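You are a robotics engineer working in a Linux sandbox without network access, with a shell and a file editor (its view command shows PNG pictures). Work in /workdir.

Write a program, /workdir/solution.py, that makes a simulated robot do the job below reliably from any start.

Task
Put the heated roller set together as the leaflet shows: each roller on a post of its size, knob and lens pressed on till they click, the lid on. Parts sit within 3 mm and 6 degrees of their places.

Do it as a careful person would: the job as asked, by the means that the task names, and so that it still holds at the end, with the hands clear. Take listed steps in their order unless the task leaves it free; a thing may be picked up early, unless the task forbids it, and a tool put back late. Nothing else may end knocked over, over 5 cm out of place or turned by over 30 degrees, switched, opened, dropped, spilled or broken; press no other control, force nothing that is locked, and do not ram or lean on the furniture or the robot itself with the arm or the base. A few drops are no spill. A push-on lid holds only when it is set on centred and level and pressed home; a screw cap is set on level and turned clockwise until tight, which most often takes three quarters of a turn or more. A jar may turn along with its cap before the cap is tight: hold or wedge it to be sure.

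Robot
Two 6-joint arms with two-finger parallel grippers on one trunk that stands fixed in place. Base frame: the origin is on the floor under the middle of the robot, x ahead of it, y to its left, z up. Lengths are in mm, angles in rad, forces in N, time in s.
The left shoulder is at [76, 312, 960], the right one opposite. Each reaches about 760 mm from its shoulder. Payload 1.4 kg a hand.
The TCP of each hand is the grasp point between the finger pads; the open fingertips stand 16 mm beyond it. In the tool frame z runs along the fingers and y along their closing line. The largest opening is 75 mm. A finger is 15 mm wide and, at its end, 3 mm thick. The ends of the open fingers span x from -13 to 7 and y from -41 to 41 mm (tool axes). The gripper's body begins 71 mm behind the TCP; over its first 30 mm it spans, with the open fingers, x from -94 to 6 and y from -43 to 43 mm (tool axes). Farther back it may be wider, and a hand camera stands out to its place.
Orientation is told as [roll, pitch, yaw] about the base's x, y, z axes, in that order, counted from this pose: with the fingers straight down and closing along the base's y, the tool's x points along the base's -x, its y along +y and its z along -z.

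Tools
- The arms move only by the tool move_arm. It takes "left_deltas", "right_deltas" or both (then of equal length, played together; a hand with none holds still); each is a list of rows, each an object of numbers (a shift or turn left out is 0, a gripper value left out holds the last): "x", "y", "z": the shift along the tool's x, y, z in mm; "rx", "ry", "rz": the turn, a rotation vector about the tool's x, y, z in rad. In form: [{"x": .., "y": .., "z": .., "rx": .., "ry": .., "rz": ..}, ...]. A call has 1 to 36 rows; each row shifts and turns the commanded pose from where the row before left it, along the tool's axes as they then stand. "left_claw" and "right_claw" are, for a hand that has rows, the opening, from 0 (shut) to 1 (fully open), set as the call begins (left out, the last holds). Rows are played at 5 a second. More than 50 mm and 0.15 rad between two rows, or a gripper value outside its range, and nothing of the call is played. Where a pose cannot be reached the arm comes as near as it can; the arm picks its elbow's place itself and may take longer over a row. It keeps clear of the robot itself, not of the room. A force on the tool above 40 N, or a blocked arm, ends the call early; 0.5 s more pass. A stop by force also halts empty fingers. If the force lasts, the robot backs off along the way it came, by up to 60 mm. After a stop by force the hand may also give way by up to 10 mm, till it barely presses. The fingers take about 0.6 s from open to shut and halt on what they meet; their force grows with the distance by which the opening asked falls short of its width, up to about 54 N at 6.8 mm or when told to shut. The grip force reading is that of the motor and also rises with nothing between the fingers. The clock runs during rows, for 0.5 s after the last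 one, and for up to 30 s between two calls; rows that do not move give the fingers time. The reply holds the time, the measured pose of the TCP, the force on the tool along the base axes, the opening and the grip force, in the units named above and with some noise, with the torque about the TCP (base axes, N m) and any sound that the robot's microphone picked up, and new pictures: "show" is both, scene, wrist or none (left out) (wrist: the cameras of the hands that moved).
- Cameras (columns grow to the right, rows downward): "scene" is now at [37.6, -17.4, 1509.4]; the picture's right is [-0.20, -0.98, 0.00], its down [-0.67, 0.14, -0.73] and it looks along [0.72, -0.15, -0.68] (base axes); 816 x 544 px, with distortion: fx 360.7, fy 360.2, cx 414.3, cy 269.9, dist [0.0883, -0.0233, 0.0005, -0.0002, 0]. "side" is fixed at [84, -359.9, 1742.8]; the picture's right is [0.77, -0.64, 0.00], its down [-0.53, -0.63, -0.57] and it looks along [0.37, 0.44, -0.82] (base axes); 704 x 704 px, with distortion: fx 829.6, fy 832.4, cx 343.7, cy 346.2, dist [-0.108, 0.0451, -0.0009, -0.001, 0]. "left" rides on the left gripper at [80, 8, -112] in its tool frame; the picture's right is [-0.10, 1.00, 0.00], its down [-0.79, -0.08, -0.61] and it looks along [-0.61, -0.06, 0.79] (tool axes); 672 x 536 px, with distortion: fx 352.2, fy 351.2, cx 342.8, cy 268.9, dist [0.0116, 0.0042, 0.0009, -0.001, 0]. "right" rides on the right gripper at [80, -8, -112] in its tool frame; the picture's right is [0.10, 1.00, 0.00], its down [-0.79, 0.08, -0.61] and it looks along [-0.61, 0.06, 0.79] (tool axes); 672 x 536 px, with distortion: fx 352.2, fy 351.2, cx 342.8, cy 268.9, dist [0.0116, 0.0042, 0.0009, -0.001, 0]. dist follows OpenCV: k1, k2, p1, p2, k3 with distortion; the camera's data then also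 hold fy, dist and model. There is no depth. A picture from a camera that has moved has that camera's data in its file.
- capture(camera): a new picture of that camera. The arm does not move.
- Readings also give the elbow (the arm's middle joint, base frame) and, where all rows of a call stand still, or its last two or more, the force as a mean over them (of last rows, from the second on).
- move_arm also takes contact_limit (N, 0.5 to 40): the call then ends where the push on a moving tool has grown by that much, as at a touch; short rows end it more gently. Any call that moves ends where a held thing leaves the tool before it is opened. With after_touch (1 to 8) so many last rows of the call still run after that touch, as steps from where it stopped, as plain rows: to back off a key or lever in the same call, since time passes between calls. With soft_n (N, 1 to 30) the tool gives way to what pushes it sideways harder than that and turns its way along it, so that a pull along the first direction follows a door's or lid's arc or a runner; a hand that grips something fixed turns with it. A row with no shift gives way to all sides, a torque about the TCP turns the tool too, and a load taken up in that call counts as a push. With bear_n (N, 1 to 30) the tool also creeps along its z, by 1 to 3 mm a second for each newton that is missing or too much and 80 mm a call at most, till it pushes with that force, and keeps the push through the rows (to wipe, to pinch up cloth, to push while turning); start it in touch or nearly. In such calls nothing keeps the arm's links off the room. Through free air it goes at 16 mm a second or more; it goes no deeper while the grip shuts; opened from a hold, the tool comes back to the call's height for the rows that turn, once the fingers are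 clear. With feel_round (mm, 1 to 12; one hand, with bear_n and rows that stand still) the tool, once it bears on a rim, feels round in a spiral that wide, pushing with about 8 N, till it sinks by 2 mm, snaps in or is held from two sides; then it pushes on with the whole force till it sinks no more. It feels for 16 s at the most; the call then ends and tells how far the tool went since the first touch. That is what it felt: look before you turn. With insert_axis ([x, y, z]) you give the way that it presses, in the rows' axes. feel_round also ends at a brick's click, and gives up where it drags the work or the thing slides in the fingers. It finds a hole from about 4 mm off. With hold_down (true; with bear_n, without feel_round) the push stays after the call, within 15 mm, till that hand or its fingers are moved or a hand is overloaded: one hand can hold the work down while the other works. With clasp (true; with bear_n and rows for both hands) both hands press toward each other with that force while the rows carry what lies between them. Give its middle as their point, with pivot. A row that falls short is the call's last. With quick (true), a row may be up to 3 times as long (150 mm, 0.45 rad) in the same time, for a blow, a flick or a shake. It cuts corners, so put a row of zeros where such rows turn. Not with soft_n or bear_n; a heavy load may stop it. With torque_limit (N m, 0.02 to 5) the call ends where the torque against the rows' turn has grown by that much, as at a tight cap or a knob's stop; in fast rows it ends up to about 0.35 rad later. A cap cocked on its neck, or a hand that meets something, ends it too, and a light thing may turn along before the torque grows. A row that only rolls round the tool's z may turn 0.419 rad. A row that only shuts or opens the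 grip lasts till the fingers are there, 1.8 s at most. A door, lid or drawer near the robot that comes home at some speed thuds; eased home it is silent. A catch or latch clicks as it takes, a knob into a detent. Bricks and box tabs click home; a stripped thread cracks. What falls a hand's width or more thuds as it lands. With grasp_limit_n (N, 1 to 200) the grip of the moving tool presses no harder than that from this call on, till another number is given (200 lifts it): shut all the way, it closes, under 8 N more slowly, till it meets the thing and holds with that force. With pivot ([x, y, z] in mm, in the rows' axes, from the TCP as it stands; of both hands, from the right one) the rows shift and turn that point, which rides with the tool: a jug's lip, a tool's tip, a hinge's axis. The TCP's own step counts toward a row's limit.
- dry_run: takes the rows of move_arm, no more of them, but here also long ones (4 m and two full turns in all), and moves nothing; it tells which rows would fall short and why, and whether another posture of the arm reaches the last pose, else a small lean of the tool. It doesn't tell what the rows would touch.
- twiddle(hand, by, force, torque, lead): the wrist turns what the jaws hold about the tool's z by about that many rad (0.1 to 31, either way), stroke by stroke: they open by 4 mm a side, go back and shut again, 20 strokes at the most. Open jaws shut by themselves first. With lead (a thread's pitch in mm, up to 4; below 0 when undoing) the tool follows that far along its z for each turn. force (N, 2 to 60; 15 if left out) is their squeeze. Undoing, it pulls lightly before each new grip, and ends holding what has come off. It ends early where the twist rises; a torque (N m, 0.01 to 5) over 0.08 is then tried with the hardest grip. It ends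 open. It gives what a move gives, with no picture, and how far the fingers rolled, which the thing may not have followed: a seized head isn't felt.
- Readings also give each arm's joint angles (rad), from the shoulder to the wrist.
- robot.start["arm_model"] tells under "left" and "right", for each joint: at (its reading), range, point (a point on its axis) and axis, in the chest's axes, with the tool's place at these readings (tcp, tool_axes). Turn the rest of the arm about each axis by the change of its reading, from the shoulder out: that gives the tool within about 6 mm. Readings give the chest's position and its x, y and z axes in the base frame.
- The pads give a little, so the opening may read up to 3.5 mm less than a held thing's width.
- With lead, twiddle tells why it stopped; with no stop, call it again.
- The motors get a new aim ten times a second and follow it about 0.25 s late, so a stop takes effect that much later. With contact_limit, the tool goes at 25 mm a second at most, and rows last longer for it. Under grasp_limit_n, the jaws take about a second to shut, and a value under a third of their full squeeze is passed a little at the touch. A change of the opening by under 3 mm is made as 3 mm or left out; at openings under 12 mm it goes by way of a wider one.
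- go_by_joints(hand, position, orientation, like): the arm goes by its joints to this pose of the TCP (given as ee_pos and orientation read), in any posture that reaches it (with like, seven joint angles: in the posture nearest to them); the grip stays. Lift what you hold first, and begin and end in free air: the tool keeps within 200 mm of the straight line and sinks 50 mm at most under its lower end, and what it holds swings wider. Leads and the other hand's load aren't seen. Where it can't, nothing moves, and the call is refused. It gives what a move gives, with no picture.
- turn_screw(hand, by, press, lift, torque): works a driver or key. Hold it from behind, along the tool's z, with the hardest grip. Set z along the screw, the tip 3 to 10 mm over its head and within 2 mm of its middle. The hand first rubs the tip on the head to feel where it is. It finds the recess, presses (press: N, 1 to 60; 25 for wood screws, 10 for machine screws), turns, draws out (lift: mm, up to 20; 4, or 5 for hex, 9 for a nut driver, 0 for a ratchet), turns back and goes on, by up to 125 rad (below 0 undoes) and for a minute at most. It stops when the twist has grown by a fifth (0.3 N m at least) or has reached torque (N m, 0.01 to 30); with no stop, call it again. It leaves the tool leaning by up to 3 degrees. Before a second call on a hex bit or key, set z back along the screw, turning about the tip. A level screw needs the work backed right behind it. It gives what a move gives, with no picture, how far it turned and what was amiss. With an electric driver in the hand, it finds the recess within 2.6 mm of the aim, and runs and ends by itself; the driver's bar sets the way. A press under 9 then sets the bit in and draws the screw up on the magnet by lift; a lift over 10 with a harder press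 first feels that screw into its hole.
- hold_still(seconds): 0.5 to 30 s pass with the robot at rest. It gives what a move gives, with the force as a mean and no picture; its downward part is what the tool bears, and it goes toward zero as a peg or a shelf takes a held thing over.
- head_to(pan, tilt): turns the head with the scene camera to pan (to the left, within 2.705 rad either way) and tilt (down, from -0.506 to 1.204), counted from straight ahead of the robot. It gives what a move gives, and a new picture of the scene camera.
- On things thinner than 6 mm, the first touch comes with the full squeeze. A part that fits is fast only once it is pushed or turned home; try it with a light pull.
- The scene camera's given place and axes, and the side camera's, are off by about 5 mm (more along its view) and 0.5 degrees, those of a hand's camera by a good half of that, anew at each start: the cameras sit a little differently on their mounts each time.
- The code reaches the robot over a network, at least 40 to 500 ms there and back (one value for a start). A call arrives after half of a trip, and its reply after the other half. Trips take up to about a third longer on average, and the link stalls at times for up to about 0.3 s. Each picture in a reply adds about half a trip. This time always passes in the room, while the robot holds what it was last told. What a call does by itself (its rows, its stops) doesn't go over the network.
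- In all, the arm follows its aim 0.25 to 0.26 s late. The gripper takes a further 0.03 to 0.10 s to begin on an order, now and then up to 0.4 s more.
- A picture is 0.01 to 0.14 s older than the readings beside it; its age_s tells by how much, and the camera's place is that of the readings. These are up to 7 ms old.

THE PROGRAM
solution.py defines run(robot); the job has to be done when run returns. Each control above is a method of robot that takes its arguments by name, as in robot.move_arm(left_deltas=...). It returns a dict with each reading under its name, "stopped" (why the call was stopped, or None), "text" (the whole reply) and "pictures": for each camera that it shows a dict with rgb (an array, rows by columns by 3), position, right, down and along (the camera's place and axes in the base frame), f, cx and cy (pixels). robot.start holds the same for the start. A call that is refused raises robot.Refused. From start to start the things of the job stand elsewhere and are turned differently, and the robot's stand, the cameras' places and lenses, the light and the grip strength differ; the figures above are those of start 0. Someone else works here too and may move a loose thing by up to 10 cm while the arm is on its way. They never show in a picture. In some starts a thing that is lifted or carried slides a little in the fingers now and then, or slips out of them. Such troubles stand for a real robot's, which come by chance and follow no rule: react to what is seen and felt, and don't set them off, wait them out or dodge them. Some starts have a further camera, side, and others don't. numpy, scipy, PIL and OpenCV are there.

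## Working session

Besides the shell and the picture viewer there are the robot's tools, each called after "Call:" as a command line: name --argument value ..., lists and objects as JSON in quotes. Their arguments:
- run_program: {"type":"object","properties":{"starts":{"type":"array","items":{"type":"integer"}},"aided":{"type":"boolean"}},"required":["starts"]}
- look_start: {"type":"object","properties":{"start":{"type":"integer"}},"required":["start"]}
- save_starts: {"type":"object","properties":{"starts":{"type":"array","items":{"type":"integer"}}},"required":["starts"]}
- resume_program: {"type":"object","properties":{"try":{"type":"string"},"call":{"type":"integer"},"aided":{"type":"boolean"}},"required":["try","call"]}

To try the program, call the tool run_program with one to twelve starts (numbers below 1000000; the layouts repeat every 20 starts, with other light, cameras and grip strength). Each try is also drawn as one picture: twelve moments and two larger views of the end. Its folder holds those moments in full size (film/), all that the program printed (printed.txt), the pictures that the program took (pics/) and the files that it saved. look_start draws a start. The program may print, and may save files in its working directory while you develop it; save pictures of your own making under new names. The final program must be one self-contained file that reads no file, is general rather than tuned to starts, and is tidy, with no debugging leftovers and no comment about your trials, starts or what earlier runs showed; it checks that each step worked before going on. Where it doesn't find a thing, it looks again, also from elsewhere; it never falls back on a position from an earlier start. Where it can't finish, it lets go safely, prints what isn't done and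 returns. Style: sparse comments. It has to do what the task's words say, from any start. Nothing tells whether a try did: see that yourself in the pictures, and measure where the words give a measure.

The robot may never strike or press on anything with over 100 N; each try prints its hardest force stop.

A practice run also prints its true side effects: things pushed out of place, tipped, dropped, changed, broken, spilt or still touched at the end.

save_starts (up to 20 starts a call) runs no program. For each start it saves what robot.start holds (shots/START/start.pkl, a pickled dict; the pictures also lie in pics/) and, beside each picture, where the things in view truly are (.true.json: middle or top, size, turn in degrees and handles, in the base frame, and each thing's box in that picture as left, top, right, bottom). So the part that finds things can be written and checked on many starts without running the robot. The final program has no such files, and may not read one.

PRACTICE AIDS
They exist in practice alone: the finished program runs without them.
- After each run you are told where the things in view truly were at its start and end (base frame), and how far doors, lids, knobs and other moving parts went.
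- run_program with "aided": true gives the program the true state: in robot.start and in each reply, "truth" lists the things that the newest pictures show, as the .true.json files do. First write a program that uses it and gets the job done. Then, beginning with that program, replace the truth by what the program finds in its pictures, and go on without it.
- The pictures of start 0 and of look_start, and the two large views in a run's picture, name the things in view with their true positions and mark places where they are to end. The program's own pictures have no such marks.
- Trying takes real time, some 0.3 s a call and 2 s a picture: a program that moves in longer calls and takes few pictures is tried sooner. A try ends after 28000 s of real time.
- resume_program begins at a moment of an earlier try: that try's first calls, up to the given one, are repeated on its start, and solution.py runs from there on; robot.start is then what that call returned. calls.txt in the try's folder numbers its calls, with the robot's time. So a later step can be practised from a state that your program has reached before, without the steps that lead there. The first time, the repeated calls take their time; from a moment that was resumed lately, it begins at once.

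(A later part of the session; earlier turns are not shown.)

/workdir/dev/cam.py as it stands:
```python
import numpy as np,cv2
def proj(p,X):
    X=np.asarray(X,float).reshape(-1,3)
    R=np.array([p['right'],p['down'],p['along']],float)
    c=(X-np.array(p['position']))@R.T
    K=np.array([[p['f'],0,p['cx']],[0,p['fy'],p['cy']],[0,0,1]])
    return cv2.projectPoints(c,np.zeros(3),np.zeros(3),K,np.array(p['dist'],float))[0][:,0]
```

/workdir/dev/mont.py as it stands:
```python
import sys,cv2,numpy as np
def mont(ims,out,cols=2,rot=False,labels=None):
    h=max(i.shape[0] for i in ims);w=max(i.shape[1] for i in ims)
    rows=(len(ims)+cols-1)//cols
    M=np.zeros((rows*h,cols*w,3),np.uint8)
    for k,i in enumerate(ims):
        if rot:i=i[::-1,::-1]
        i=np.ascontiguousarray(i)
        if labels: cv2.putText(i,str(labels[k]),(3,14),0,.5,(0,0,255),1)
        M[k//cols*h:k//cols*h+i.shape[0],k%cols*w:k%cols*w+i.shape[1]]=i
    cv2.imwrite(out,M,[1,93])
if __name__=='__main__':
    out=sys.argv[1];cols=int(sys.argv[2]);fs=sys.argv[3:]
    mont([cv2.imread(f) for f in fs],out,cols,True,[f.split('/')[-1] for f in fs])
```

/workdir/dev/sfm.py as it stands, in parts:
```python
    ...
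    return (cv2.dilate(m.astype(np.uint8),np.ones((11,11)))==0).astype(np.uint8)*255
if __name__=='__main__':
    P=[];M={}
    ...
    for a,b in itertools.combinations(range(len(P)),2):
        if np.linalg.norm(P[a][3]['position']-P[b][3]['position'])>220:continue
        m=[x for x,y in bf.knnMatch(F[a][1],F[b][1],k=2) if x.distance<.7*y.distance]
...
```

```bash
cd /workdir/dev; python3 -c "
import pickle,numpy as np,cv2
L=pickle.load(open(f'../runs/005_start3/log.pkl','rb'))
def g(i,L=L): return np.ascontiguousarray(L[i][2]['pictures'][L[i][1]]['rgb'][::-1,::-1,::-1])
a=cv2.resize(g(7)[270:536,60:640],None,fx=2.6,fy=2.6,interpolation=cv2.INTER_CUBIC)
b=cv2.resize(g(17)[270:536,150:660],None,fx=2.6,fy=2.6,interpolation=cv2.INTER_CUBIC)
from mont import mont
mont([a,b[:560]],'../v/a.jpg',1)
"
```

```text
(no output)
```

View /workdir/v/a.jpg

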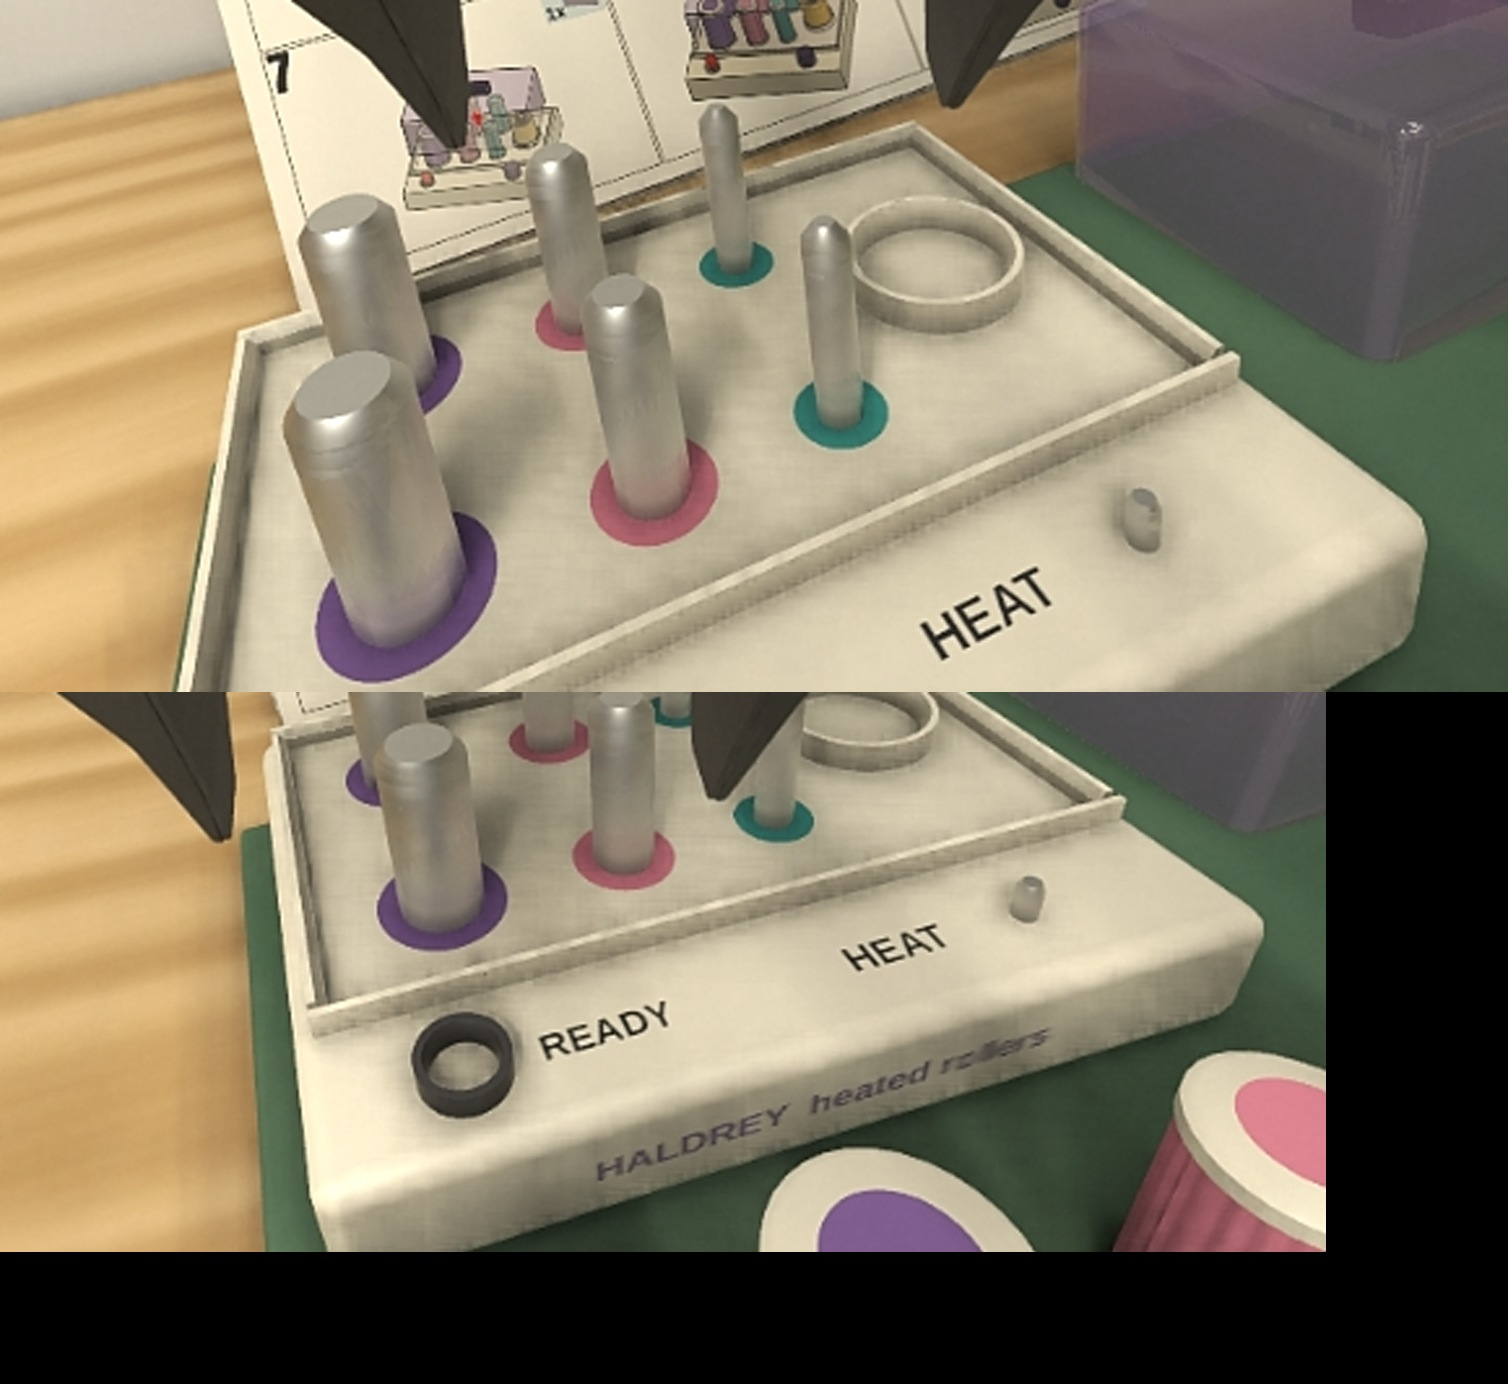

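```bash
cd /workdir/dev; cat > rect.py <<'EOF'
import pickle,numpy as np,cv2
from cam import *;from mont import mont
def rect(p,z,x0=540,x1=740,y0=35,y1=285,s=2.6):
    xs=np.arange(x1,x0,-1/s);ys=np.arange(y1,y0,-1/s)
    X=np.stack(list(np.meshgrid(xs,ys,indexing='ij'))+[np.full((len(xs),len(ys)),z)],-1)
    u=proj(p,X).reshape(len(xs),len(ys),2).astype(np.float32)
    im=cv2.remap(p['rgb'][:,:,::-1].copy(),u[...,0],u[...,1],cv2.INTER_CUBIC)
    for x in range(x0,x1,20): r=int((x1-x)*s);cv2.line(im,(0,r),(8,r),(0,0,255));cv2.putText(im,str(x),(10,r+4),0,.35,(0,0,255))
    for y in range(y0+5,y1,20): r=int((y1-y)*s);cv2.line(im,(r,0),(r,8),(0,0,255));cv2.putText(im,str(y),(r-10,18),0,.35,(0,0,255))
    return im
if __name__=='__main__':
    L=pickle.load(open(f'../runs/005_start1/log.pkl','rb'))
    mont([rect(L[i][2]['pictures'][L[i][1]],782) for i in (3,8,15,19)],'../v/a.jpg',2)
EOF
python3 rect.py
```

```text
(no output)
```

View /workdir/v/a.jpg

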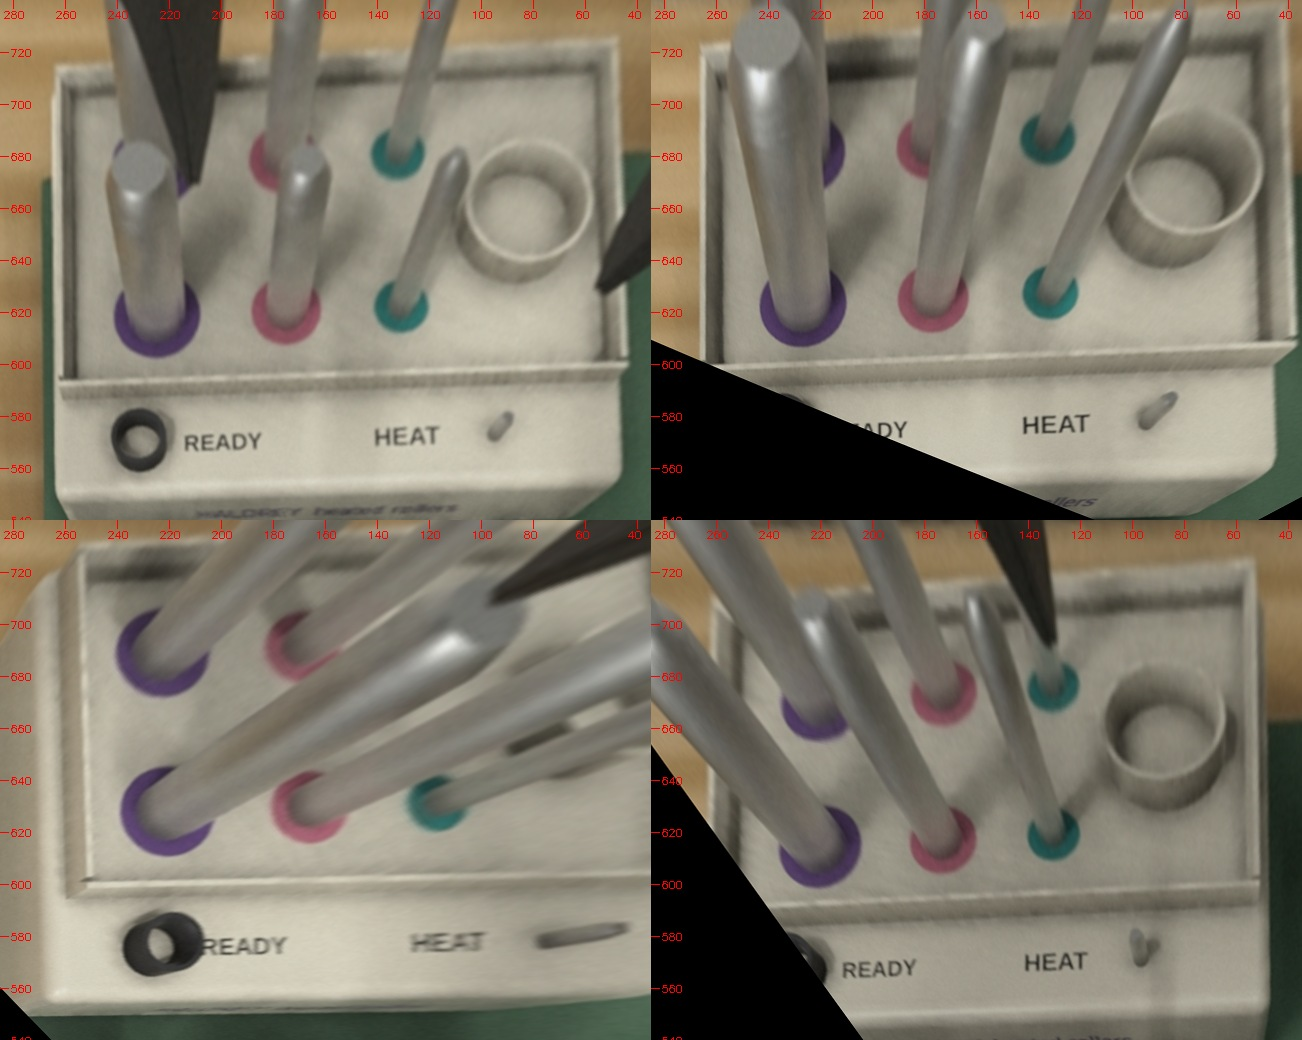

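```bash
cd /workdir/dev; python3 -c "
import pickle,numpy as np,cv2
from cam import *
pts={'purple':[(484,187,780)],'ptop':[(503,187,811)],'pink':[(488,55,780)],'pinktop':[(503,55,811)],'teal':[(491,-45,780)],'yellow':[(484,-197,768)],'red':[(563,-200,760)],'knob':[(553,-140,764)],'mat':[(460,-20,748)],'wood':[(420,-20,740)],'white':[(575,70,782)],'lid':[(630,-110,824)]}
print(' '*3,*[f'{k:>12}' for k in pts])
for s in range(20):
  d=pickle.load(open(f'../shots/{s}/start.pkl','rb'))
  for c in ['side']:
    p=d['pictures'][c];o=[]
    for k,X in pts.items():
        u=proj(p,X)[0].round().astype(int)
        a=p['rgb'][u[1]-1:u[1]+2,u[0]-1:u[0]+2].reshape(-1,3)
        if len(a)==0:o.append(' '*12);continue
        h=cv2.cvtColor(np.median(a,0).astype(np.float32)[None,None]/255,cv2.COLOR_RGB2HSV)[0,0]
        o.append(f'{h[0]:4.0f}{h[1]*100:4.0f}{h[2]*255:4.0f}')
    print(f'{s:3d}',*o)
"
```

```text
          purple         ptop         pink      pinktop         teal       yellow          red         knob          mat         wood        white          lid
  0   90  25  65  300  29  89   28  35  75  359  44 158  158  45  78   43  75 110    6  87 111  305  21  56  101  33  75   35  51 136   42  26 164   13  12  76
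  1  135   6  68  281  36 121   68  17  89  349  43 195  145  32  75   69  34  82    8  70 138  281  29  65   68  15  54   15   8  50   37  18 217  309   8  84
  2  280  28  74  277  35 111   22  28  69  351  43 152  148  35  74   67  37  67    5  80 115  277  27  59  117  26  78   35  44 127   48  18 161  300   4  70
  3  281  33  87  280  35 111  354  42 135  352  40 173  169  56  98   46  77 151   10  70  90  284  29  66  114  25  85   58  32  84   43  19 172  315   6  72
  4  120  22  64  280  36  99  109  24  66  352  42 153  132  29  69  106  28  75    9  70 112  280  29  62  117  26  77   35  44 132   43  18 158  300   6  68
  5  282  22  92  283  33 136  355  38 146  355  41 189  166  54  85   46  76 152    6  75 189  287  20  69  113  27  94   37  43 148   47  20 206  336   5  97
  6  281  34  65  304  13 120  352  41 104   21  17 193  171  58  81   46  76 119   93  23  88  270  18  78  125  24  96  110  25  96   48  14 180  280   3  94
  7  320   9  68  288  34 101    2  39  97  355  45 143  150  36  78   47  67 126    6  82 143  292  28  58  104  28  69   32  47 103   39  25 150  350   9  70
  8  101  18  87  287  35 124   87  23  87  355  40 204  120  23  95   87  31  94    5  78 105  294  26  76  104  26  99   34  46 174   37  22 213  334   8  88
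  9  126  23  81  267  35 114   96  20  74  349  36 149  133  30  60   95  32  75    7  82  61  263  26  50  126  27  77   41  41 123   57  13 174  260  12  75
 10  267  39  57  266  39 100  350  36  80  346  40 134  174  58  67   47  70  94    5  77  86  268  29  59  138  27  75   37  35 112   56   9 154  247  12  78
 11  285  28  72  286  32  97  358  40 133    5  40 172  161  52  90   45  78 133   27  47  89  300  17  58  100  29  93   45  39 116   45  24 186    0   6  77
 12   30   3  62  288  32  92   40  26  68  357  43 150  151  41  75   45  62 117    6  77 126  300  24  55  104  30  73   36  48 118   44  24 157  346  17  75
 13  276  36  75  276  37 104  351  42 115  350  39 154  171  57  86   45  76 126    9  72  97  273  32  63  120  22  81   76  25  75   44  16 162  276   7  67
 14   97  22  58  303  26  90   86  25  63    0  42 144  116  25  67   67  32  77    8  73 137  300  22  60  102  28  72   33  48 124   37  25 160  343  10  70
 15  129  18  74  277  34 108   74  19  70  351  41 158  144  35  78   60  47  96    6  70 119  279  25  69  120  25  80   37  42 129   46  15 168  300   4  83
 16  293  33  55  295  24  91  359  48  90   12  31 162  159  57  56   44  81  95   37  42  62  309  24  54  104  25  77   80  30  80   42  24 164  345  10  77
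 17  134  25  68  275  32  96  127  24  76  353  33 130  136  28  68  106  31  55   10  64  78  270  26  53  132  27  73   38  38 125   54  12 161  249   9  77
 18  279  27  64  283  32  92    2  29  82   13  25 153  159  43  75   51  62  98   29  36  85  270  19  54  113  25  72   36  42 102   44  18 150  312   8  65
 19  101  25  65  289  35  91   86  23  69  355  41 126  124  26  61   71  36  59   10  80  74  295  22  50  105  28  71   33  47 133   37  21 164  340   8  71
```

```bash
cd /workdir/dev; cat > col.py <<'EOF'
import numpy as np,cv2
def balance(rgb):
    a=cv2.resize(rgb,None,fx=.25,fy=.25,interpolation=cv2.INTER_AREA).reshape(-1,3).astype(np.float32)+1
    lo,hi=a.min(1),a.max(1)
    ok=(lo>.66*hi)&(hi<250)
    ok&=lo>=np.percentile(lo[ok],88)
    w=np.median(a[ok],0)
    return w
if __name__=='__main__':
  import pickle
  from mont import mont
  ims=[]
  for s,I in [(1,[3,8,18,30,36]),(3,[3,22,30,33,38])]:
    L=pickle.load(open(f'../runs/005_start{s}/log.pkl','rb'))
    print([ (lambda w:(w/w[1]).round(2)[[0,2]].tolist()+[int(w[1])])(balance(r['pictures'][h]['rgb']).astype(float)) for n,h,r in L[::4]])
    for i in I:
        rgb=L[i][2]['pictures'][L[i][1]]['rgb']
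        im=rgb/balance(rgb)
        hsv=cv2.cvtColor(cv2.GaussianBlur(im.astype(np.float32),(0,0),1),cv2.COLOR_RGB2HSV)
        ims.append(hsv[hsv[...,2]>.12].reshape(-1,3))
  for s in range(20):
    d=pickle.load(open(f'../shots/{s}/start.pkl','rb'))
    print(s,[(lambda w:(w/w[1]).round(2)[[0,2]].tolist()+[int(w[1])])(balance(p['rgb']).astype(float)) for p in d['pictures'].values()]) if s<6 else 0
  out=[]
  for a in ims:
    H=np.histogram2d(a[:,1],a[:,0],bins=[100,360],range=[[0,1],[0,360]])[0]
    im=cv2.applyColorMap((np.clip(np.log1p(H)/5,0,1)*255).astype(np.uint8),cv2.COLORMAP_JET)
    im=cv2.resize(im,(720,150),interpolation=cv2.INTER_NEAREST)
    for x in range(0,360,30):cv2.putText(im,str(x),(2*x,148),0,.35,(255,255,255))
    out.append(im)
  mont(out,'../v/a.jpg',2)
EOF
python3 col.py
```

```text
[[1.02, 0.95, 170], [1.03, 0.91, 184], [1.02, 0.91, 197], [1.02, 0.92, 187], [1.03, 0.92, 194], [1.03, 0.92, 194], [1.04, 0.91, 182], [1.06, 0.93, 187], [1.07, 0.91, 209], [1.06, 0.91, 203], [1.05, 0.93, 195]]
[[1.05, 0.88, 222], [1.05, 0.9, 204], [1.03, 0.9, 210], [1.03, 0.91, 226], [1.06, 0.88, 179], [1.05, 0.89, 219], [1.06, 0.86, 200], [1.03, 0.91, 180], [1.05, 0.88, 198], [1.05, 0.88, 213], [1.05, 0.87, 171]]
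0 [[1.04, 0.86, 157], [1.05, 0.84, 157], [1.04, 0.83, 161], [1.09, 0.82, 173]]
1 [[1.01, 0.92, 200], [1.08, 0.92, 172], [1.02, 0.93, 144], [1.06, 0.89, 202]]
2 [[0.96, 0.94, 143], [1.05, 0.79, 151], [1.06, 0.86, 166], [1.01, 0.93, 212]]
3 [[1.01, 0.91, 152], [1.06, 0.79, 175], [1.06, 0.79, 188], [1.05, 0.88, 188]]
4 [[1.03, 0.9, 147], [1.05, 0.79, 130], [1.07, 0.87, 162], [1.05, 0.88, 176]]
5 [[1.09, 0.85, 191], [1.15, 0.81, 153], [1.06, 0.84, 165], [1.02, 0.88, 216]]
```

View /workdir/v/a.jpg

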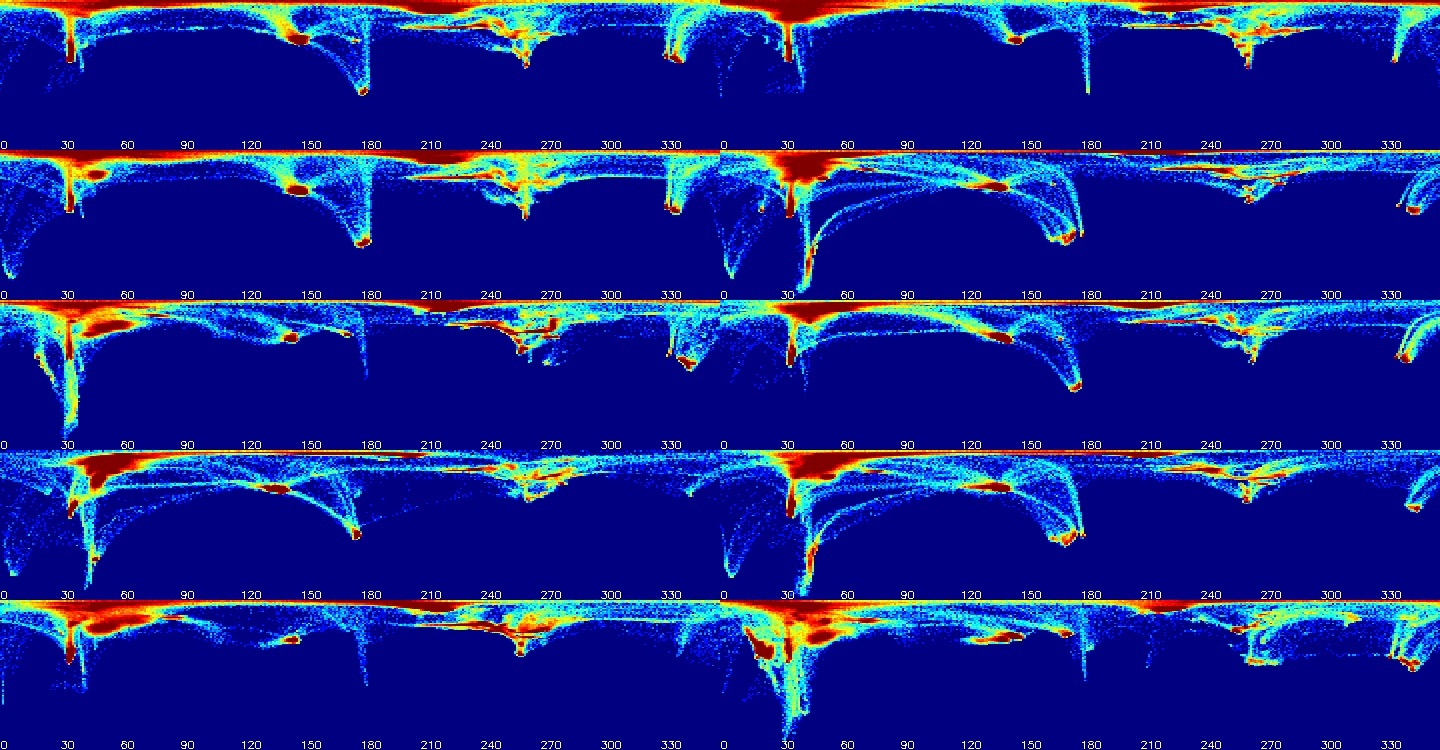

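```bash
cd /workdir/dev; cat > eng.py <<'EOF'
import numpy as np,cv2
from scipy.spatial.transform import Rotation as Rot
def rv(v): return Rot.from_rotvec(v).as_matrix()
def lg(R): return Rot.from_matrix(R).as_rotvec()
def ramp(x,a,b): return np.clip((x-a)/(b-a),0,1)
HUES={'purple':(260,28,.2,.3),'pink':(338,17,.2,.3),'teal':(177,16,.3,.42),'yellow':(43,9,.52,.64),'red':(2,16,.55,.7),'green':(138,28,.1,.17),'violet':(255,55,.07,.13)}
def member(rgb,kind):
    sh=rgb.shape[:-1]
    hsv=cv2.cvtColor(np.ascontiguousarray(rgb,np.float32).reshape(-1,1,3),cv2.COLOR_RGB2HSV).reshape(*sh,3)
    h,s,v=hsv[...,0],hsv[...,1],hsv[...,2]
    if kind=='white': return ramp(s,.27,.15)*ramp(v,.3,.45)
    if kind=='black': return ramp(v,.42,.3)*ramp(s,.3,.2)
    c,w,s0,s1=HUES[kind]
    return ramp(abs((h-c+180)%360-180),w*1.25,w*.75)*ramp(s,s0,s1)*ramp(v,.06,.12)
class View:
    def __init__(s,p):
        rgb=p['rgb'];a=cv2.resize(rgb,None,fx=.25,fy=.25,interpolation=cv2.INTER_AREA).reshape(-1,3).astype(np.float32)+1
        lo,hi=a.min(1),a.max(1);ok=(lo>.66*hi)&(hi<250);ok&=lo>=np.percentile(lo[ok],88)
        s.rgb=rgb;s.im=cv2.GaussianBlur(rgb/np.median(a[ok],0).astype(np.float32),(0,0),.7)
        U,_,V=np.linalg.svd(np.array([p['right'],p['down'],p['along']],float).T);s.R=U@V;s.t=np.array(p['position'],float)
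        s.f=np.array([p['f'],p['fy']]);s.c=np.array([p['cx'],p['cy']]);s.k=np.array(p['dist'],float);s.mask=None
    def pix(s,c):
        q=c[...,:2]/np.maximum(c[...,2:],1e-3);x,y=q[...,0],q[...,1];r=np.minimum(x*x+y*y,4);k=s.k
        g=1+r*(k[0]+r*(k[1]+r*k[4]))
        return np.stack([x*g+2*k[2]*x*y+k[3]*(r+2*x*x),y*g+2*k[3]*x*y+k[2]*(r+2*y*y)],-1)*s.f+s.c
    def proj(s,X): return s.pix((np.asarray(X,float)-s.t)@s.R)
    def at(s,u):
        u=u.astype(np.float32);sh=u.shape[:-1]
        return cv2.remap(s.im,u.reshape(sh[0],-1,2),None,cv2.INTER_LINEAR,borderMode=cv2.BORDER_REPLICATE).reshape(*sh,3)
def circle(c,r,n,kind,own=-1,sign=1):
    a=(np.arange(n)+.5)*2*np.pi/n;N=np.c_[np.cos(a),np.sin(a),0*a]
    return np.array(c)+r*N,np.c_[-N[:,1],N[:,0],0*a],sign*N,kind,own
def flanks(c,r,z0,z1,n,eye,kind,own=-1):
    d=eye[:2]-c[:2];b=np.arctan2(d[1],d[0]);w=np.arccos(min(r/np.hypot(*d),1))
    a=np.repeat([b-w,b+w],n);N=np.c_[np.cos(a),np.sin(a),0*a]
    P=np.c_[c[0]+r*N[:,0],c[1]+r*N[:,1],np.tile(np.linspace(z0,z1,n),2)]
    return P,np.tile([0,0,1.],(2*n,1)),N,kind,own
def line(a,b,n,N,kind,own=-1):
    a,b=np.array(a,float),np.array(b,float);t=(np.arange(n)+.5)/n
    return a+t[:,None]*(b-a),np.tile((b-a)/np.linalg.norm(b-a),(n,1)),np.tile(np.array(N,float),(n,1)),kind,own
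def hidden(P,eye,solids,own):
    d=eye-P;hid=np.zeros(len(P),bool)
    for i,S in enumerate(solids):
        m=np.where(own==i,-.35,1.2)
        with np.errstate(all='ignore'):
            ta,tb=(S[-2]-m-P[:,2])/d[:,2],(S[-1]+m-P[:,2])/d[:,2]
            lo,hi=np.maximum(np.minimum(ta,tb),0),np.minimum(np.maximum(ta,tb),1)
            if len(S)==5:
                q=P[:,:2]-S[:2];A=(d[:,:2]**2).sum(1);B=(q*d[:,:2]).sum(1);D=np.sqrt(B*B-A*((q*q).sum(1)-(S[2]+m)**2))
                lo,hi=np.maximum(lo,(-B-D)/A),np.minimum(hi,(-B+D)/A)
            else:
                for k in(0,1):
                    ta,tb=(S[2*k]-m-P[:,k])/d[:,k],(S[2*k+1]+m-P[:,k])/d[:,k]
                    lo,hi=np.maximum(lo,np.minimum(ta,tb)),np.minimum(hi,np.maximum(ta,tb))
        hid|=hi>lo
    return hid
def search(v,u,n,kinds,L):
    s=np.arange(-L-3,L+3.01,.5);t=np.c_[-n[:,1],n[:,0]]
    U=u[:,None]+s[None,:,None]*n[:,None]
    I=(v.at(U)+v.at(U+1.2*t[:,None])+v.at(U-1.2*t[:,None]))/3
    g=np.linalg.norm(I[:,2:]-I[:,:-2],axis=2)
    a,b=I[:,1:-9],I[:,9:-1];gm,g0,gp=g[:,3:-5],g[:,4:-4],g[:,5:-3];ss=s[5:-5]
    va,vb=a.mean(2),b.mean(2);rel=g0/(va+vb+.15)
    sc=(g0>=gm)*(g0>gp)*rel/(rel+.05)*(rel>.015)*np.exp(-.5*(ss/(.6*L))**2)
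    for k in set(kinds):
        m=kinds==k
        if k=='bright': w=ramp((va-vb)[m]/(va+vb)[m],.01,.08)
        elif k=='dark': w=ramp((vb-va)[m]/(va+vb)[m],.01,.08)
        elif k=='any': w=1
        else: w=ramp(member(a[m],k)-member(b[m],k),.05,.5)
        sc[m]*=w
    j=sc.argmax(1);i=np.arange(len(u))
    off=ss[j]+.25*(gm[i,j]-gp[i,j])/np.minimum(gm[i,j]-2*g0[i,j]+gp[i,j],-1e-6)
    return u+off[:,None]*n,sc[i,j]
EOF
cat > cal.py <<'EOF'
from eng import *
import pickle,sys
from mont import mont
D=dict(deck=782,x0=631,x1=691,y0=230,y1=180,y2=136,rr0=16,rr1=13,rr2=10,rp0=11,rp1=7.5,rp2=4.5,rt0=8,rt1=4.5,top=834,
 sx=578,sy=236,so=10.5,si=7.5,sh=8,kx=578,ky=100,kr=3,kh=10,cx=661,cy=92,co=23,ci=21,ch=10,rx0=601,rx1=721,ry0=55,ry1=265,rh=6,rw=2,
 d0=11.5,d1=8,d2=6,c0=19,c1=15.5,c2=12.5,b0=18,b1=14.5,b2=11.5,rtop=811,cap=3,mx0=425,my0=-235,my1=285,
 nx=553,ny=-140,nr=13,nt=766,lx=563,ly=-200,lr=7,lt=767,ux=503,uy=-197,ur=19,ui=16,ut=793,hx0=653,hx1=669,hy0=-140,hy1=-80,hz=838,lz=824)
RY=[257,187,119,55,-45,-103]
for i,y in enumerate(RY): D[f'qx{i}']=503;D[f'qy{i}']=y
COL=['purple','pink','teal']
def model(D,eye):
    E=[];S=[];z=D['deck']
    def add(n,e):E.append((n,)+e)
    for k in range(3):
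        for x in(D['x0'],D['x1']):
            c=np.array([x,D[f'y{k}'],z]);o=len(S);S.append(np.array([*c[:2],D[f'rp{k}'],z,D['top']]))
            add('ring',circle(c,D[f'rr{k}'],36,COL[k]))
            add('post',flanks(c,D[f'rp{k}'],z+12,D['top']-8,8,eye,'any',o))
            if k<2:add('ptop',circle([*c[:2],D['top']],D[f'rt{k}'],14,'any',o))
    o=len(S);S.append(np.array([D['sx'],D['sy'],D['so'],z,z+D['sh']]))
    def half(e,c,far):
        P,T,N,k,o=e;f=(P-c)[:,:2]@(eye-c)[:2]*(1 if far else -1)>0
        return P,T,np.where(f[:,None],np.nan,N),k,o
    def arc(c,r,n,kind,o,far,sign=1):
        c=np.array(c,float);b=np.arctan2(*(eye-c)[1::-1])+(np.pi if far else 0);a=b+np.linspace(-1.2,1.2,n);N=np.c_[np.cos(a),np.sin(a),0*a]
        return c+r*N,np.c_[-N[:,1],N[:,0],0*a],sign*N,kind,o
    add('sock',arc([D['sx'],D['sy'],z+D['sh']],D['so'],12,'black',o,1));add('sock',arc([D['sx'],D['sy'],z],D['so'],12,'black',o,0))
    add('sock',flanks(np.array([D['sx'],D['sy']]),D['so'],z+2,z+D['sh']-2,2,eye,'black',o))
    add('socki',arc([D['sx'],D['sy'],z+D['sh']],D['si'],10,'black',o,0,-1))
    add('shaft',flanks(np.array([D['kx'],D['ky']]),D['kr'],z+2,z+7,4,eye,'dark'));add('shaft',arc([D['kx'],D['ky'],z],D['kr'],4,'dark',-1,0))
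    c=[D['cx'],D['cy'],z+D['ch']]
    add('cupo',circle(c,D['co'],30,'bright'));add('cupi',circle(c,D['ci'],30,'bright',sign=-1))
    x0,x1,y0,y1,h,w=D['rx0'],D['rx1'],D['ry0'],D['ry1'],z+D['rh'],D['rw']
    add('rimfar',line([x1,y0,h],[x1,y1,h],30,[1,0,0],'white'));add('rimr',line([x0,y0,h],[x1,y0,h],20,[0,-1,0],'bright'));
    add('rimn',line([x0,y0,h],[x0,y1,h],30,[-1,0,0],'bright'))
    add('rimfi',line([x1-w,y0,h],[x1-w,y1,h],30,[-1,0,0],'bright'));add('rimri',line([x0,y0+w,h],[x1,y0+w,h],20,[0,1,0],'bright'));add('rimli',line([x0,y1-w,h],[x1,y1-w,h],20,[0,-1,0],'bright'))
    S.append(np.array([554,722,50,270,748,z-2.]))
    for i in range(6):
        k=i//2;c=np.array([D[f'qx{i}'],D[f'qy{i}'],D['rtop']]);o=len(S);S.append(np.array([*c[:2],D[f'b{k}'],748,D['rtop']]))
        add('disc',circle(c,D[f'd{k}'],30,COL[k],o));add('cap',arc(c,D[f'c{k}'],14,'white',o,1));add('capb',arc(c-[0,0,D['cap']],D[f'c{k}'],14,'white',o,0))
        add('body',flanks(c,D[f'b{k}'],756,802,8,eye,COL[k],o))
    add('mat',line([D['mx0'],-220,748],[D['mx0'],270,748],40,[-1,0,0],'green'))
    c=np.array([D['nx'],D['ny'],D['nt']]);o=len(S);S.append(np.array([*c[:2],D['nr'],748,D['nt']]))
    add('knob',flanks(c,D['nr'],751,762,5,eye,'violet',o));add('knob',arc(c,D['nr']-1,8,'violet',o,1));add('knob',arc([*c[:2],748],D['nr'],8,'violet',o,0))
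    c=np.array([D['lx'],D['ly'],D['lt']]);add('lens',flanks(c,D['lr'],754,760,3,eye,'red'))
    c=np.array([D['ux'],D['uy'],D['ut']]);o=len(S);S.append(np.array([*c[:2],D['ur'],748,D['ut']]))
    add('cup',flanks(c,D['ur'],755,787,8,eye,'yellow',o));add('cup',arc(c,D['ur'],10,'yellow',o,1))
    a,b,c,d,h,l=[D[k] for k in('hx0','hx1','hy0','hy1','hz','lz')]
    add('hand',line([b,c,h],[b,d,h],12,[1,0,0],'dark'));add('hand',line([a,c,l],[a,d,l],12,[0,0,-1],'dark'))
    add('hand',line([a if eye[1]>c else b,c,l],[a if eye[1]>c else b,c,h],4,[0,-1,0],'dark'));add('hand',line([a if eye[1]<d else b,d,l],[a if eye[1]<d else b,d,h],4,[0,1,0],'dark'))
    add('hand',line([a,c,h if eye[1]>c else l],[b,c,h if eye[1]>c else l],4,[0,-1,0],'dark'));add('hand',line([a,d,h if eye[1]<d else l],[b,d,h if eye[1]<d else l],4,[0,1,0],'dark'))
    S.append(np.array([604,718,-210,-10,748,l-2.]))
    n=[len(e[1]) for e in E]
    return [np.vstack([e[i] for e in E]) for i in(1,2,3)]+[np.repeat([e[i] for e in E],n) for i in(4,5,0)]+[S]
def measure(v,D,L,only=None):
    P,T,N,K,O,names,S=model(D,v.t)
    u=v.proj(P);t=v.proj(P+.1*T)-u;t/=np.linalg.norm(t,axis=1)[:,None]+1e-9;n=np.c_[-t[:,1],t[:,0]]
    n*=np.sign(((v.proj(P+.1*N)-u)*n).sum(1))[:,None]
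    ok=(((P-v.t)@v.R)[:,2]>25)&(u>6).all(1)&(u<[665,529]).all(1)&~hidden(P,v.t,S,O)
    if only: ok&=np.isin(names,only)
    i=np.where(ok)[0];i=i[v.mask[u[i,1].astype(int),u[i,0].astype(int)]]
    if not len(i): return i,u[i],u[i],u[i,0],P,names
    m,sc=search(v,u[i],n[i],K[i],L);g=sc>.1
    return i[g],m[g],n[i][g],sc[g],P,names
def jac(v,P,n):
    c=(P-v.t)@v.R;z=c[:,2];a=n*v.f/z[:,None];g=np.c_[a,-(a*c[:,:2]).sum(1)/z]@v.R.T
    return np.c_[np.cross(g,P-v.t),-g],g
def solve(v,D,Ls,only=None):
    R0,t0=v.R.copy(),v.t.copy()
    for L in Ls:
        i,m,n,sc,P,_=measure(v,D,L,only)
        if len(i)<10:return 0
        for _ in range(4):
            e=((v.proj(P[i])-m)*n).sum(1);J,_=jac(v,P[i],n);w=sc/(1+(e/(L/4))**2)/(L/3)**2
            pr=np.array([300.]*3+[.01]*3);d=-np.linalg.solve(J.T@(J*w[:,None])+np.diag(pr),J.T@(w*e)+pr*np.r_[lg(v.R@R0.T),v.t-t0])
            v.R=rv(d[:3])@v.R;v.t=v.t+d[3:]
    return (abs(e)<1).sum()
def coarse(v,D):
    X=[];K=[]
    for k in range(3):
        for x in(D['x0'],D['x1']):
            for a in(2.2,3.14,4.1):X.append([x+(D[f'rr{k}']-2.5)*np.cos(a),D[f'y{k}']+(D[f'rr{k}']-2.5)*np.sin(a),D['deck']]);K.append(k)
    for i in range(6):
        for z in(811,811,780):X.append([503,RY[i],z]);K.append(i//2)
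    X+=[[563,-200,758]]*3+[[503,-197,770]]*2;K+=[3]*3+[4]*2
    X=np.array(X);K=np.array(K);M=np.array([cv2.GaussianBlur(member(v.im,k),(0,0),4)**.5 for k in COL+['red','yellow']])
    best=(-1,);R=v.R
    for a in np.arange(-.14,.141,.01):
      for b in np.arange(-.08,.081,.01):
        v.R=R@rv([a,b,0]);u=v.proj(X).astype(int);ok=(u>0).all(1)&(u<[672,536]).all(1)
        s=M[K[ok],u[ok,1],u[ok,0]].sum()
        if s>best[0]:best=(s,v.R)
    v.R=best[1]
def draw(v,D,S=2):
    im=cv2.resize(v.rgb[:,:,::-1],None,fx=S,fy=S,interpolation=cv2.INTER_CUBIC)
    i,m,n,sc,P,_=measure(v,D,2)
    for k,u in enumerate(v.proj(P)):
        if abs(u).max()<2000:cv2.circle(im,tuple(((u+.5)*S-.5).round().astype(int).tolist()),1,(0,255,0) if k in i else (0,0,255),-1)
    return im
def load(path):
    L=pickle.load(open(path,'rb'));V=[]
    for h in('left','right'):
        ps=[r for n,hh,r in L if hh==h and h in r.get('pictures',{})]
        if not ps:continue
        st=np.array([r['pictures'][h]['rgb'].max(2) for r in ps]);m=np.percentile(st,80,axis=0)<85;m[:195]=0
        for r in ps:
            v=View(r['pictures'][h]);v.mask=cv2.dilate(m.astype(np.uint8),np.ones((9,9)))==0;v.r=r;v.h=h;v.R0=v.R.copy();v.t0=v.t.copy();v.path=path;V.append(v)
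    return V
def ba(V,D,L,free):
    H=np.zeros((len(free),)*2);G=np.zeros(len(free));st=[];ES={}
    for v in V:
        i,m,n,sc,P,names=measure(v,D,L);e=((v.proj(P[i])-m)*n).sum(1);J,g=jac(v,P[i],n);w=sc/(1+(e/(L/4))**2)
        B=np.array([((model({**D,k:D[k]+.1},v.t)[0][i]-P[i])*g).sum(1)/.1 for k in free]).T
        A=np.linalg.inv(J.T@(J*w[:,None])+np.diag([300.]*3+[.01]*3));C=J.T@(B*w[:,None]);b=J.T@(w*e)
        H+=B.T@(B*w[:,None])-C.T@A@C;G+=B.T@(w*e)-C.T@A@b;st.append((A,C,b))
        for nm,x in zip(names[i],e):ES.setdefault(nm,[]).append(x)
    pr=np.array([300 if k[0]=='q' else .3 for k in free]);G+=pr*np.array([D[k]-D0[k] for k in free])
    d=-np.linalg.solve(H+np.diag(pr),G)
    for k,x in zip(free,d):D[k]+=x
    for v,(A,C,b) in zip(V,st):
        x=-A@(b+C@d);v.R=rv(x[:3])@v.R;v.t=v.t+x[3:]
    return {str(k):(len(x),round(float(np.median(x)),2),round(float(np.median(np.abs(x))),2)) for k,x in ES.items()}
D0=dict(D)
if __name__=='__main__':
    V=load('../runs/005_start1/log.pkl')+load('../runs/005_start3/log.pkl')
    for v in V:
        coarse(v,D);v.n=solve(v,D,[16,12,8,6,4,3],['ring','disc','body','sock','cup','lens','cap','knob'])
    print([int(v.n) for v in V])
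    G=[v for v in V if v.n>90]
    free=[k for k in D if k not in('rtop',)]
    for L in [6,5,4,4,3,3,2,2]:
        es=ba(G,D,L,free)
        for v in G:v.n=solve(v,D,[L,3])
    print(es);print({k:round(float(x),1) for k,x in D.items()})
    pickle.dump((D,V),open('cal.pkl','wb'))
    mont([draw(V[i],D)[:640] for i in(45,72)],'../v/a.jpg',1,True)
EOF
time python3 cal.py
```

```text
[346, 336, 207, 163, 127, 105, 98, 110, 111, 68, 77, 10, 19, 36, 54, 103, 244, 121, 137, 108, 131, 217, 129, 94, 166, 200, 228, 319, 276, 261, 226, 170, 19, 16, 44, 0, 168, 216, 216, 241, 59, 317, 341, 319, 204, 153, 112, 104, 85, 96, 101, 49, 64, 0, 0, 32, 54, 91, 102, 110, 92, 141, 121, 117, 119, 79, 166, 187, 220, 291, 214, 220, 200, 154, 102, 12, 8, 0, 153, 211, 243, 171, 229, 273]
{'ring': (6657, 0.04, 0.11), 'post': (4424, 0.02, 0.15), 'ptop': (2598, 0.04, 0.26), 'sock': (1134, 0.11, 0.22), 'socki': (259, 0.04, 0.18), 'shaft': (572, 0.01, 0.13), 'cupo': (840, -0.05, 0.16), 'cupi': (993, -0.11, 0.31), 'rimfar': (439, -0.5, 0.7), 'rimr': (880, -0.03, 0.15), 'rimn': (1499, -0.04, 0.12), 'rimfi': (742, -0.17, 0.45), 'rimri': (541, -0.41, 0.95), 'rimli': (593, -0.03, 0.11), 'disc': (5130, 0.07, 0.16), 'cap': (1936, 0.32, 0.42), 'capb': (2059, -0.02, 0.42), 'body': (2003, -0.01, 0.2), 'mat': (648, 0.24, 0.35), 'knob': (637, 0.0, 0.15), 'lens': (149, -0.01, 0.14), 'cup': (486, -0.03, 0.14), 'hand': (1681, 0.01, 0.15)}
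{'deck': 783.9, 'x0': 624.1, 'x1': 684.1, 'y0': 228.0, 'y1': 178.0, 'y2': 133.9, 'rr0': 16.8, 'rr1': 13.3, 'rr2': 10.2, 'rp0': 11.0, 'rp1': 7.9, 'rp2': 5.1, 'rt0': 7.9, 'rt1': 4.9, 'top': 833.9, 'sx': 573.1, 'sy': 235.0, 'so': 10.4, 'si': 8.3, 'sh': 5.6, 'kx': 573.1, 'ky': 99.9, 'kr': 2.9, 'kh': 10.0, 'cx': 654.1, 'cy': 89.9, 'co': 23.2, 'ci': 20.6, 'ch': 8.8, 'rx0': 592.0, 'rx1': 712.9, 'ry0': 54.5, 'ry1': 268.5, 'rh': 6.7, 'rw': 5.4, 'd0': 11.3, 'd1': 9.2, 'd2': 7.3, 'c0': 18.2, 'c1': 14.5, 'c2': 11.4, 'b0': 18.2, 'b1': 14.7, 'b2': 11.7, 'rtop': 811.0, 'cap': 6.2, 'mx0': 425.1, 'my0': -235.0, 'my1': 285.0, 'nx': 553.0, 'ny': -140.1, 'nr': 12.7, 'nt': 765.5, 'lx': 562.9, 'ly': -199.9, 'lr': 6.6, 'lt': 767.0, 'ux': 503.1, 'uy': -197.0, 'ur': 19.0, 'ui': 16.0, 'ut': 793.0, 'hx0': 653.9, 'hx1': 668.1, 'hy0': -144.2, 'hy1': -76.4, 'hz': 837.0, 'lz': 820.7, 'qx0': 503.0, 'qy0': 257.0, 'qx1': 503.0, 'qy1': 187.0, 'qx2': 503.0, 'qy2': 119.0, 'qx3': 503.0, 'qy3': 55.0, 'qx4': 503.0, 'qy4': -45.0, 'qx5': 503.0, 'qy5': -103.0}
real	4m7.739s
user	4m49.996s
sys	0m9.528s
```

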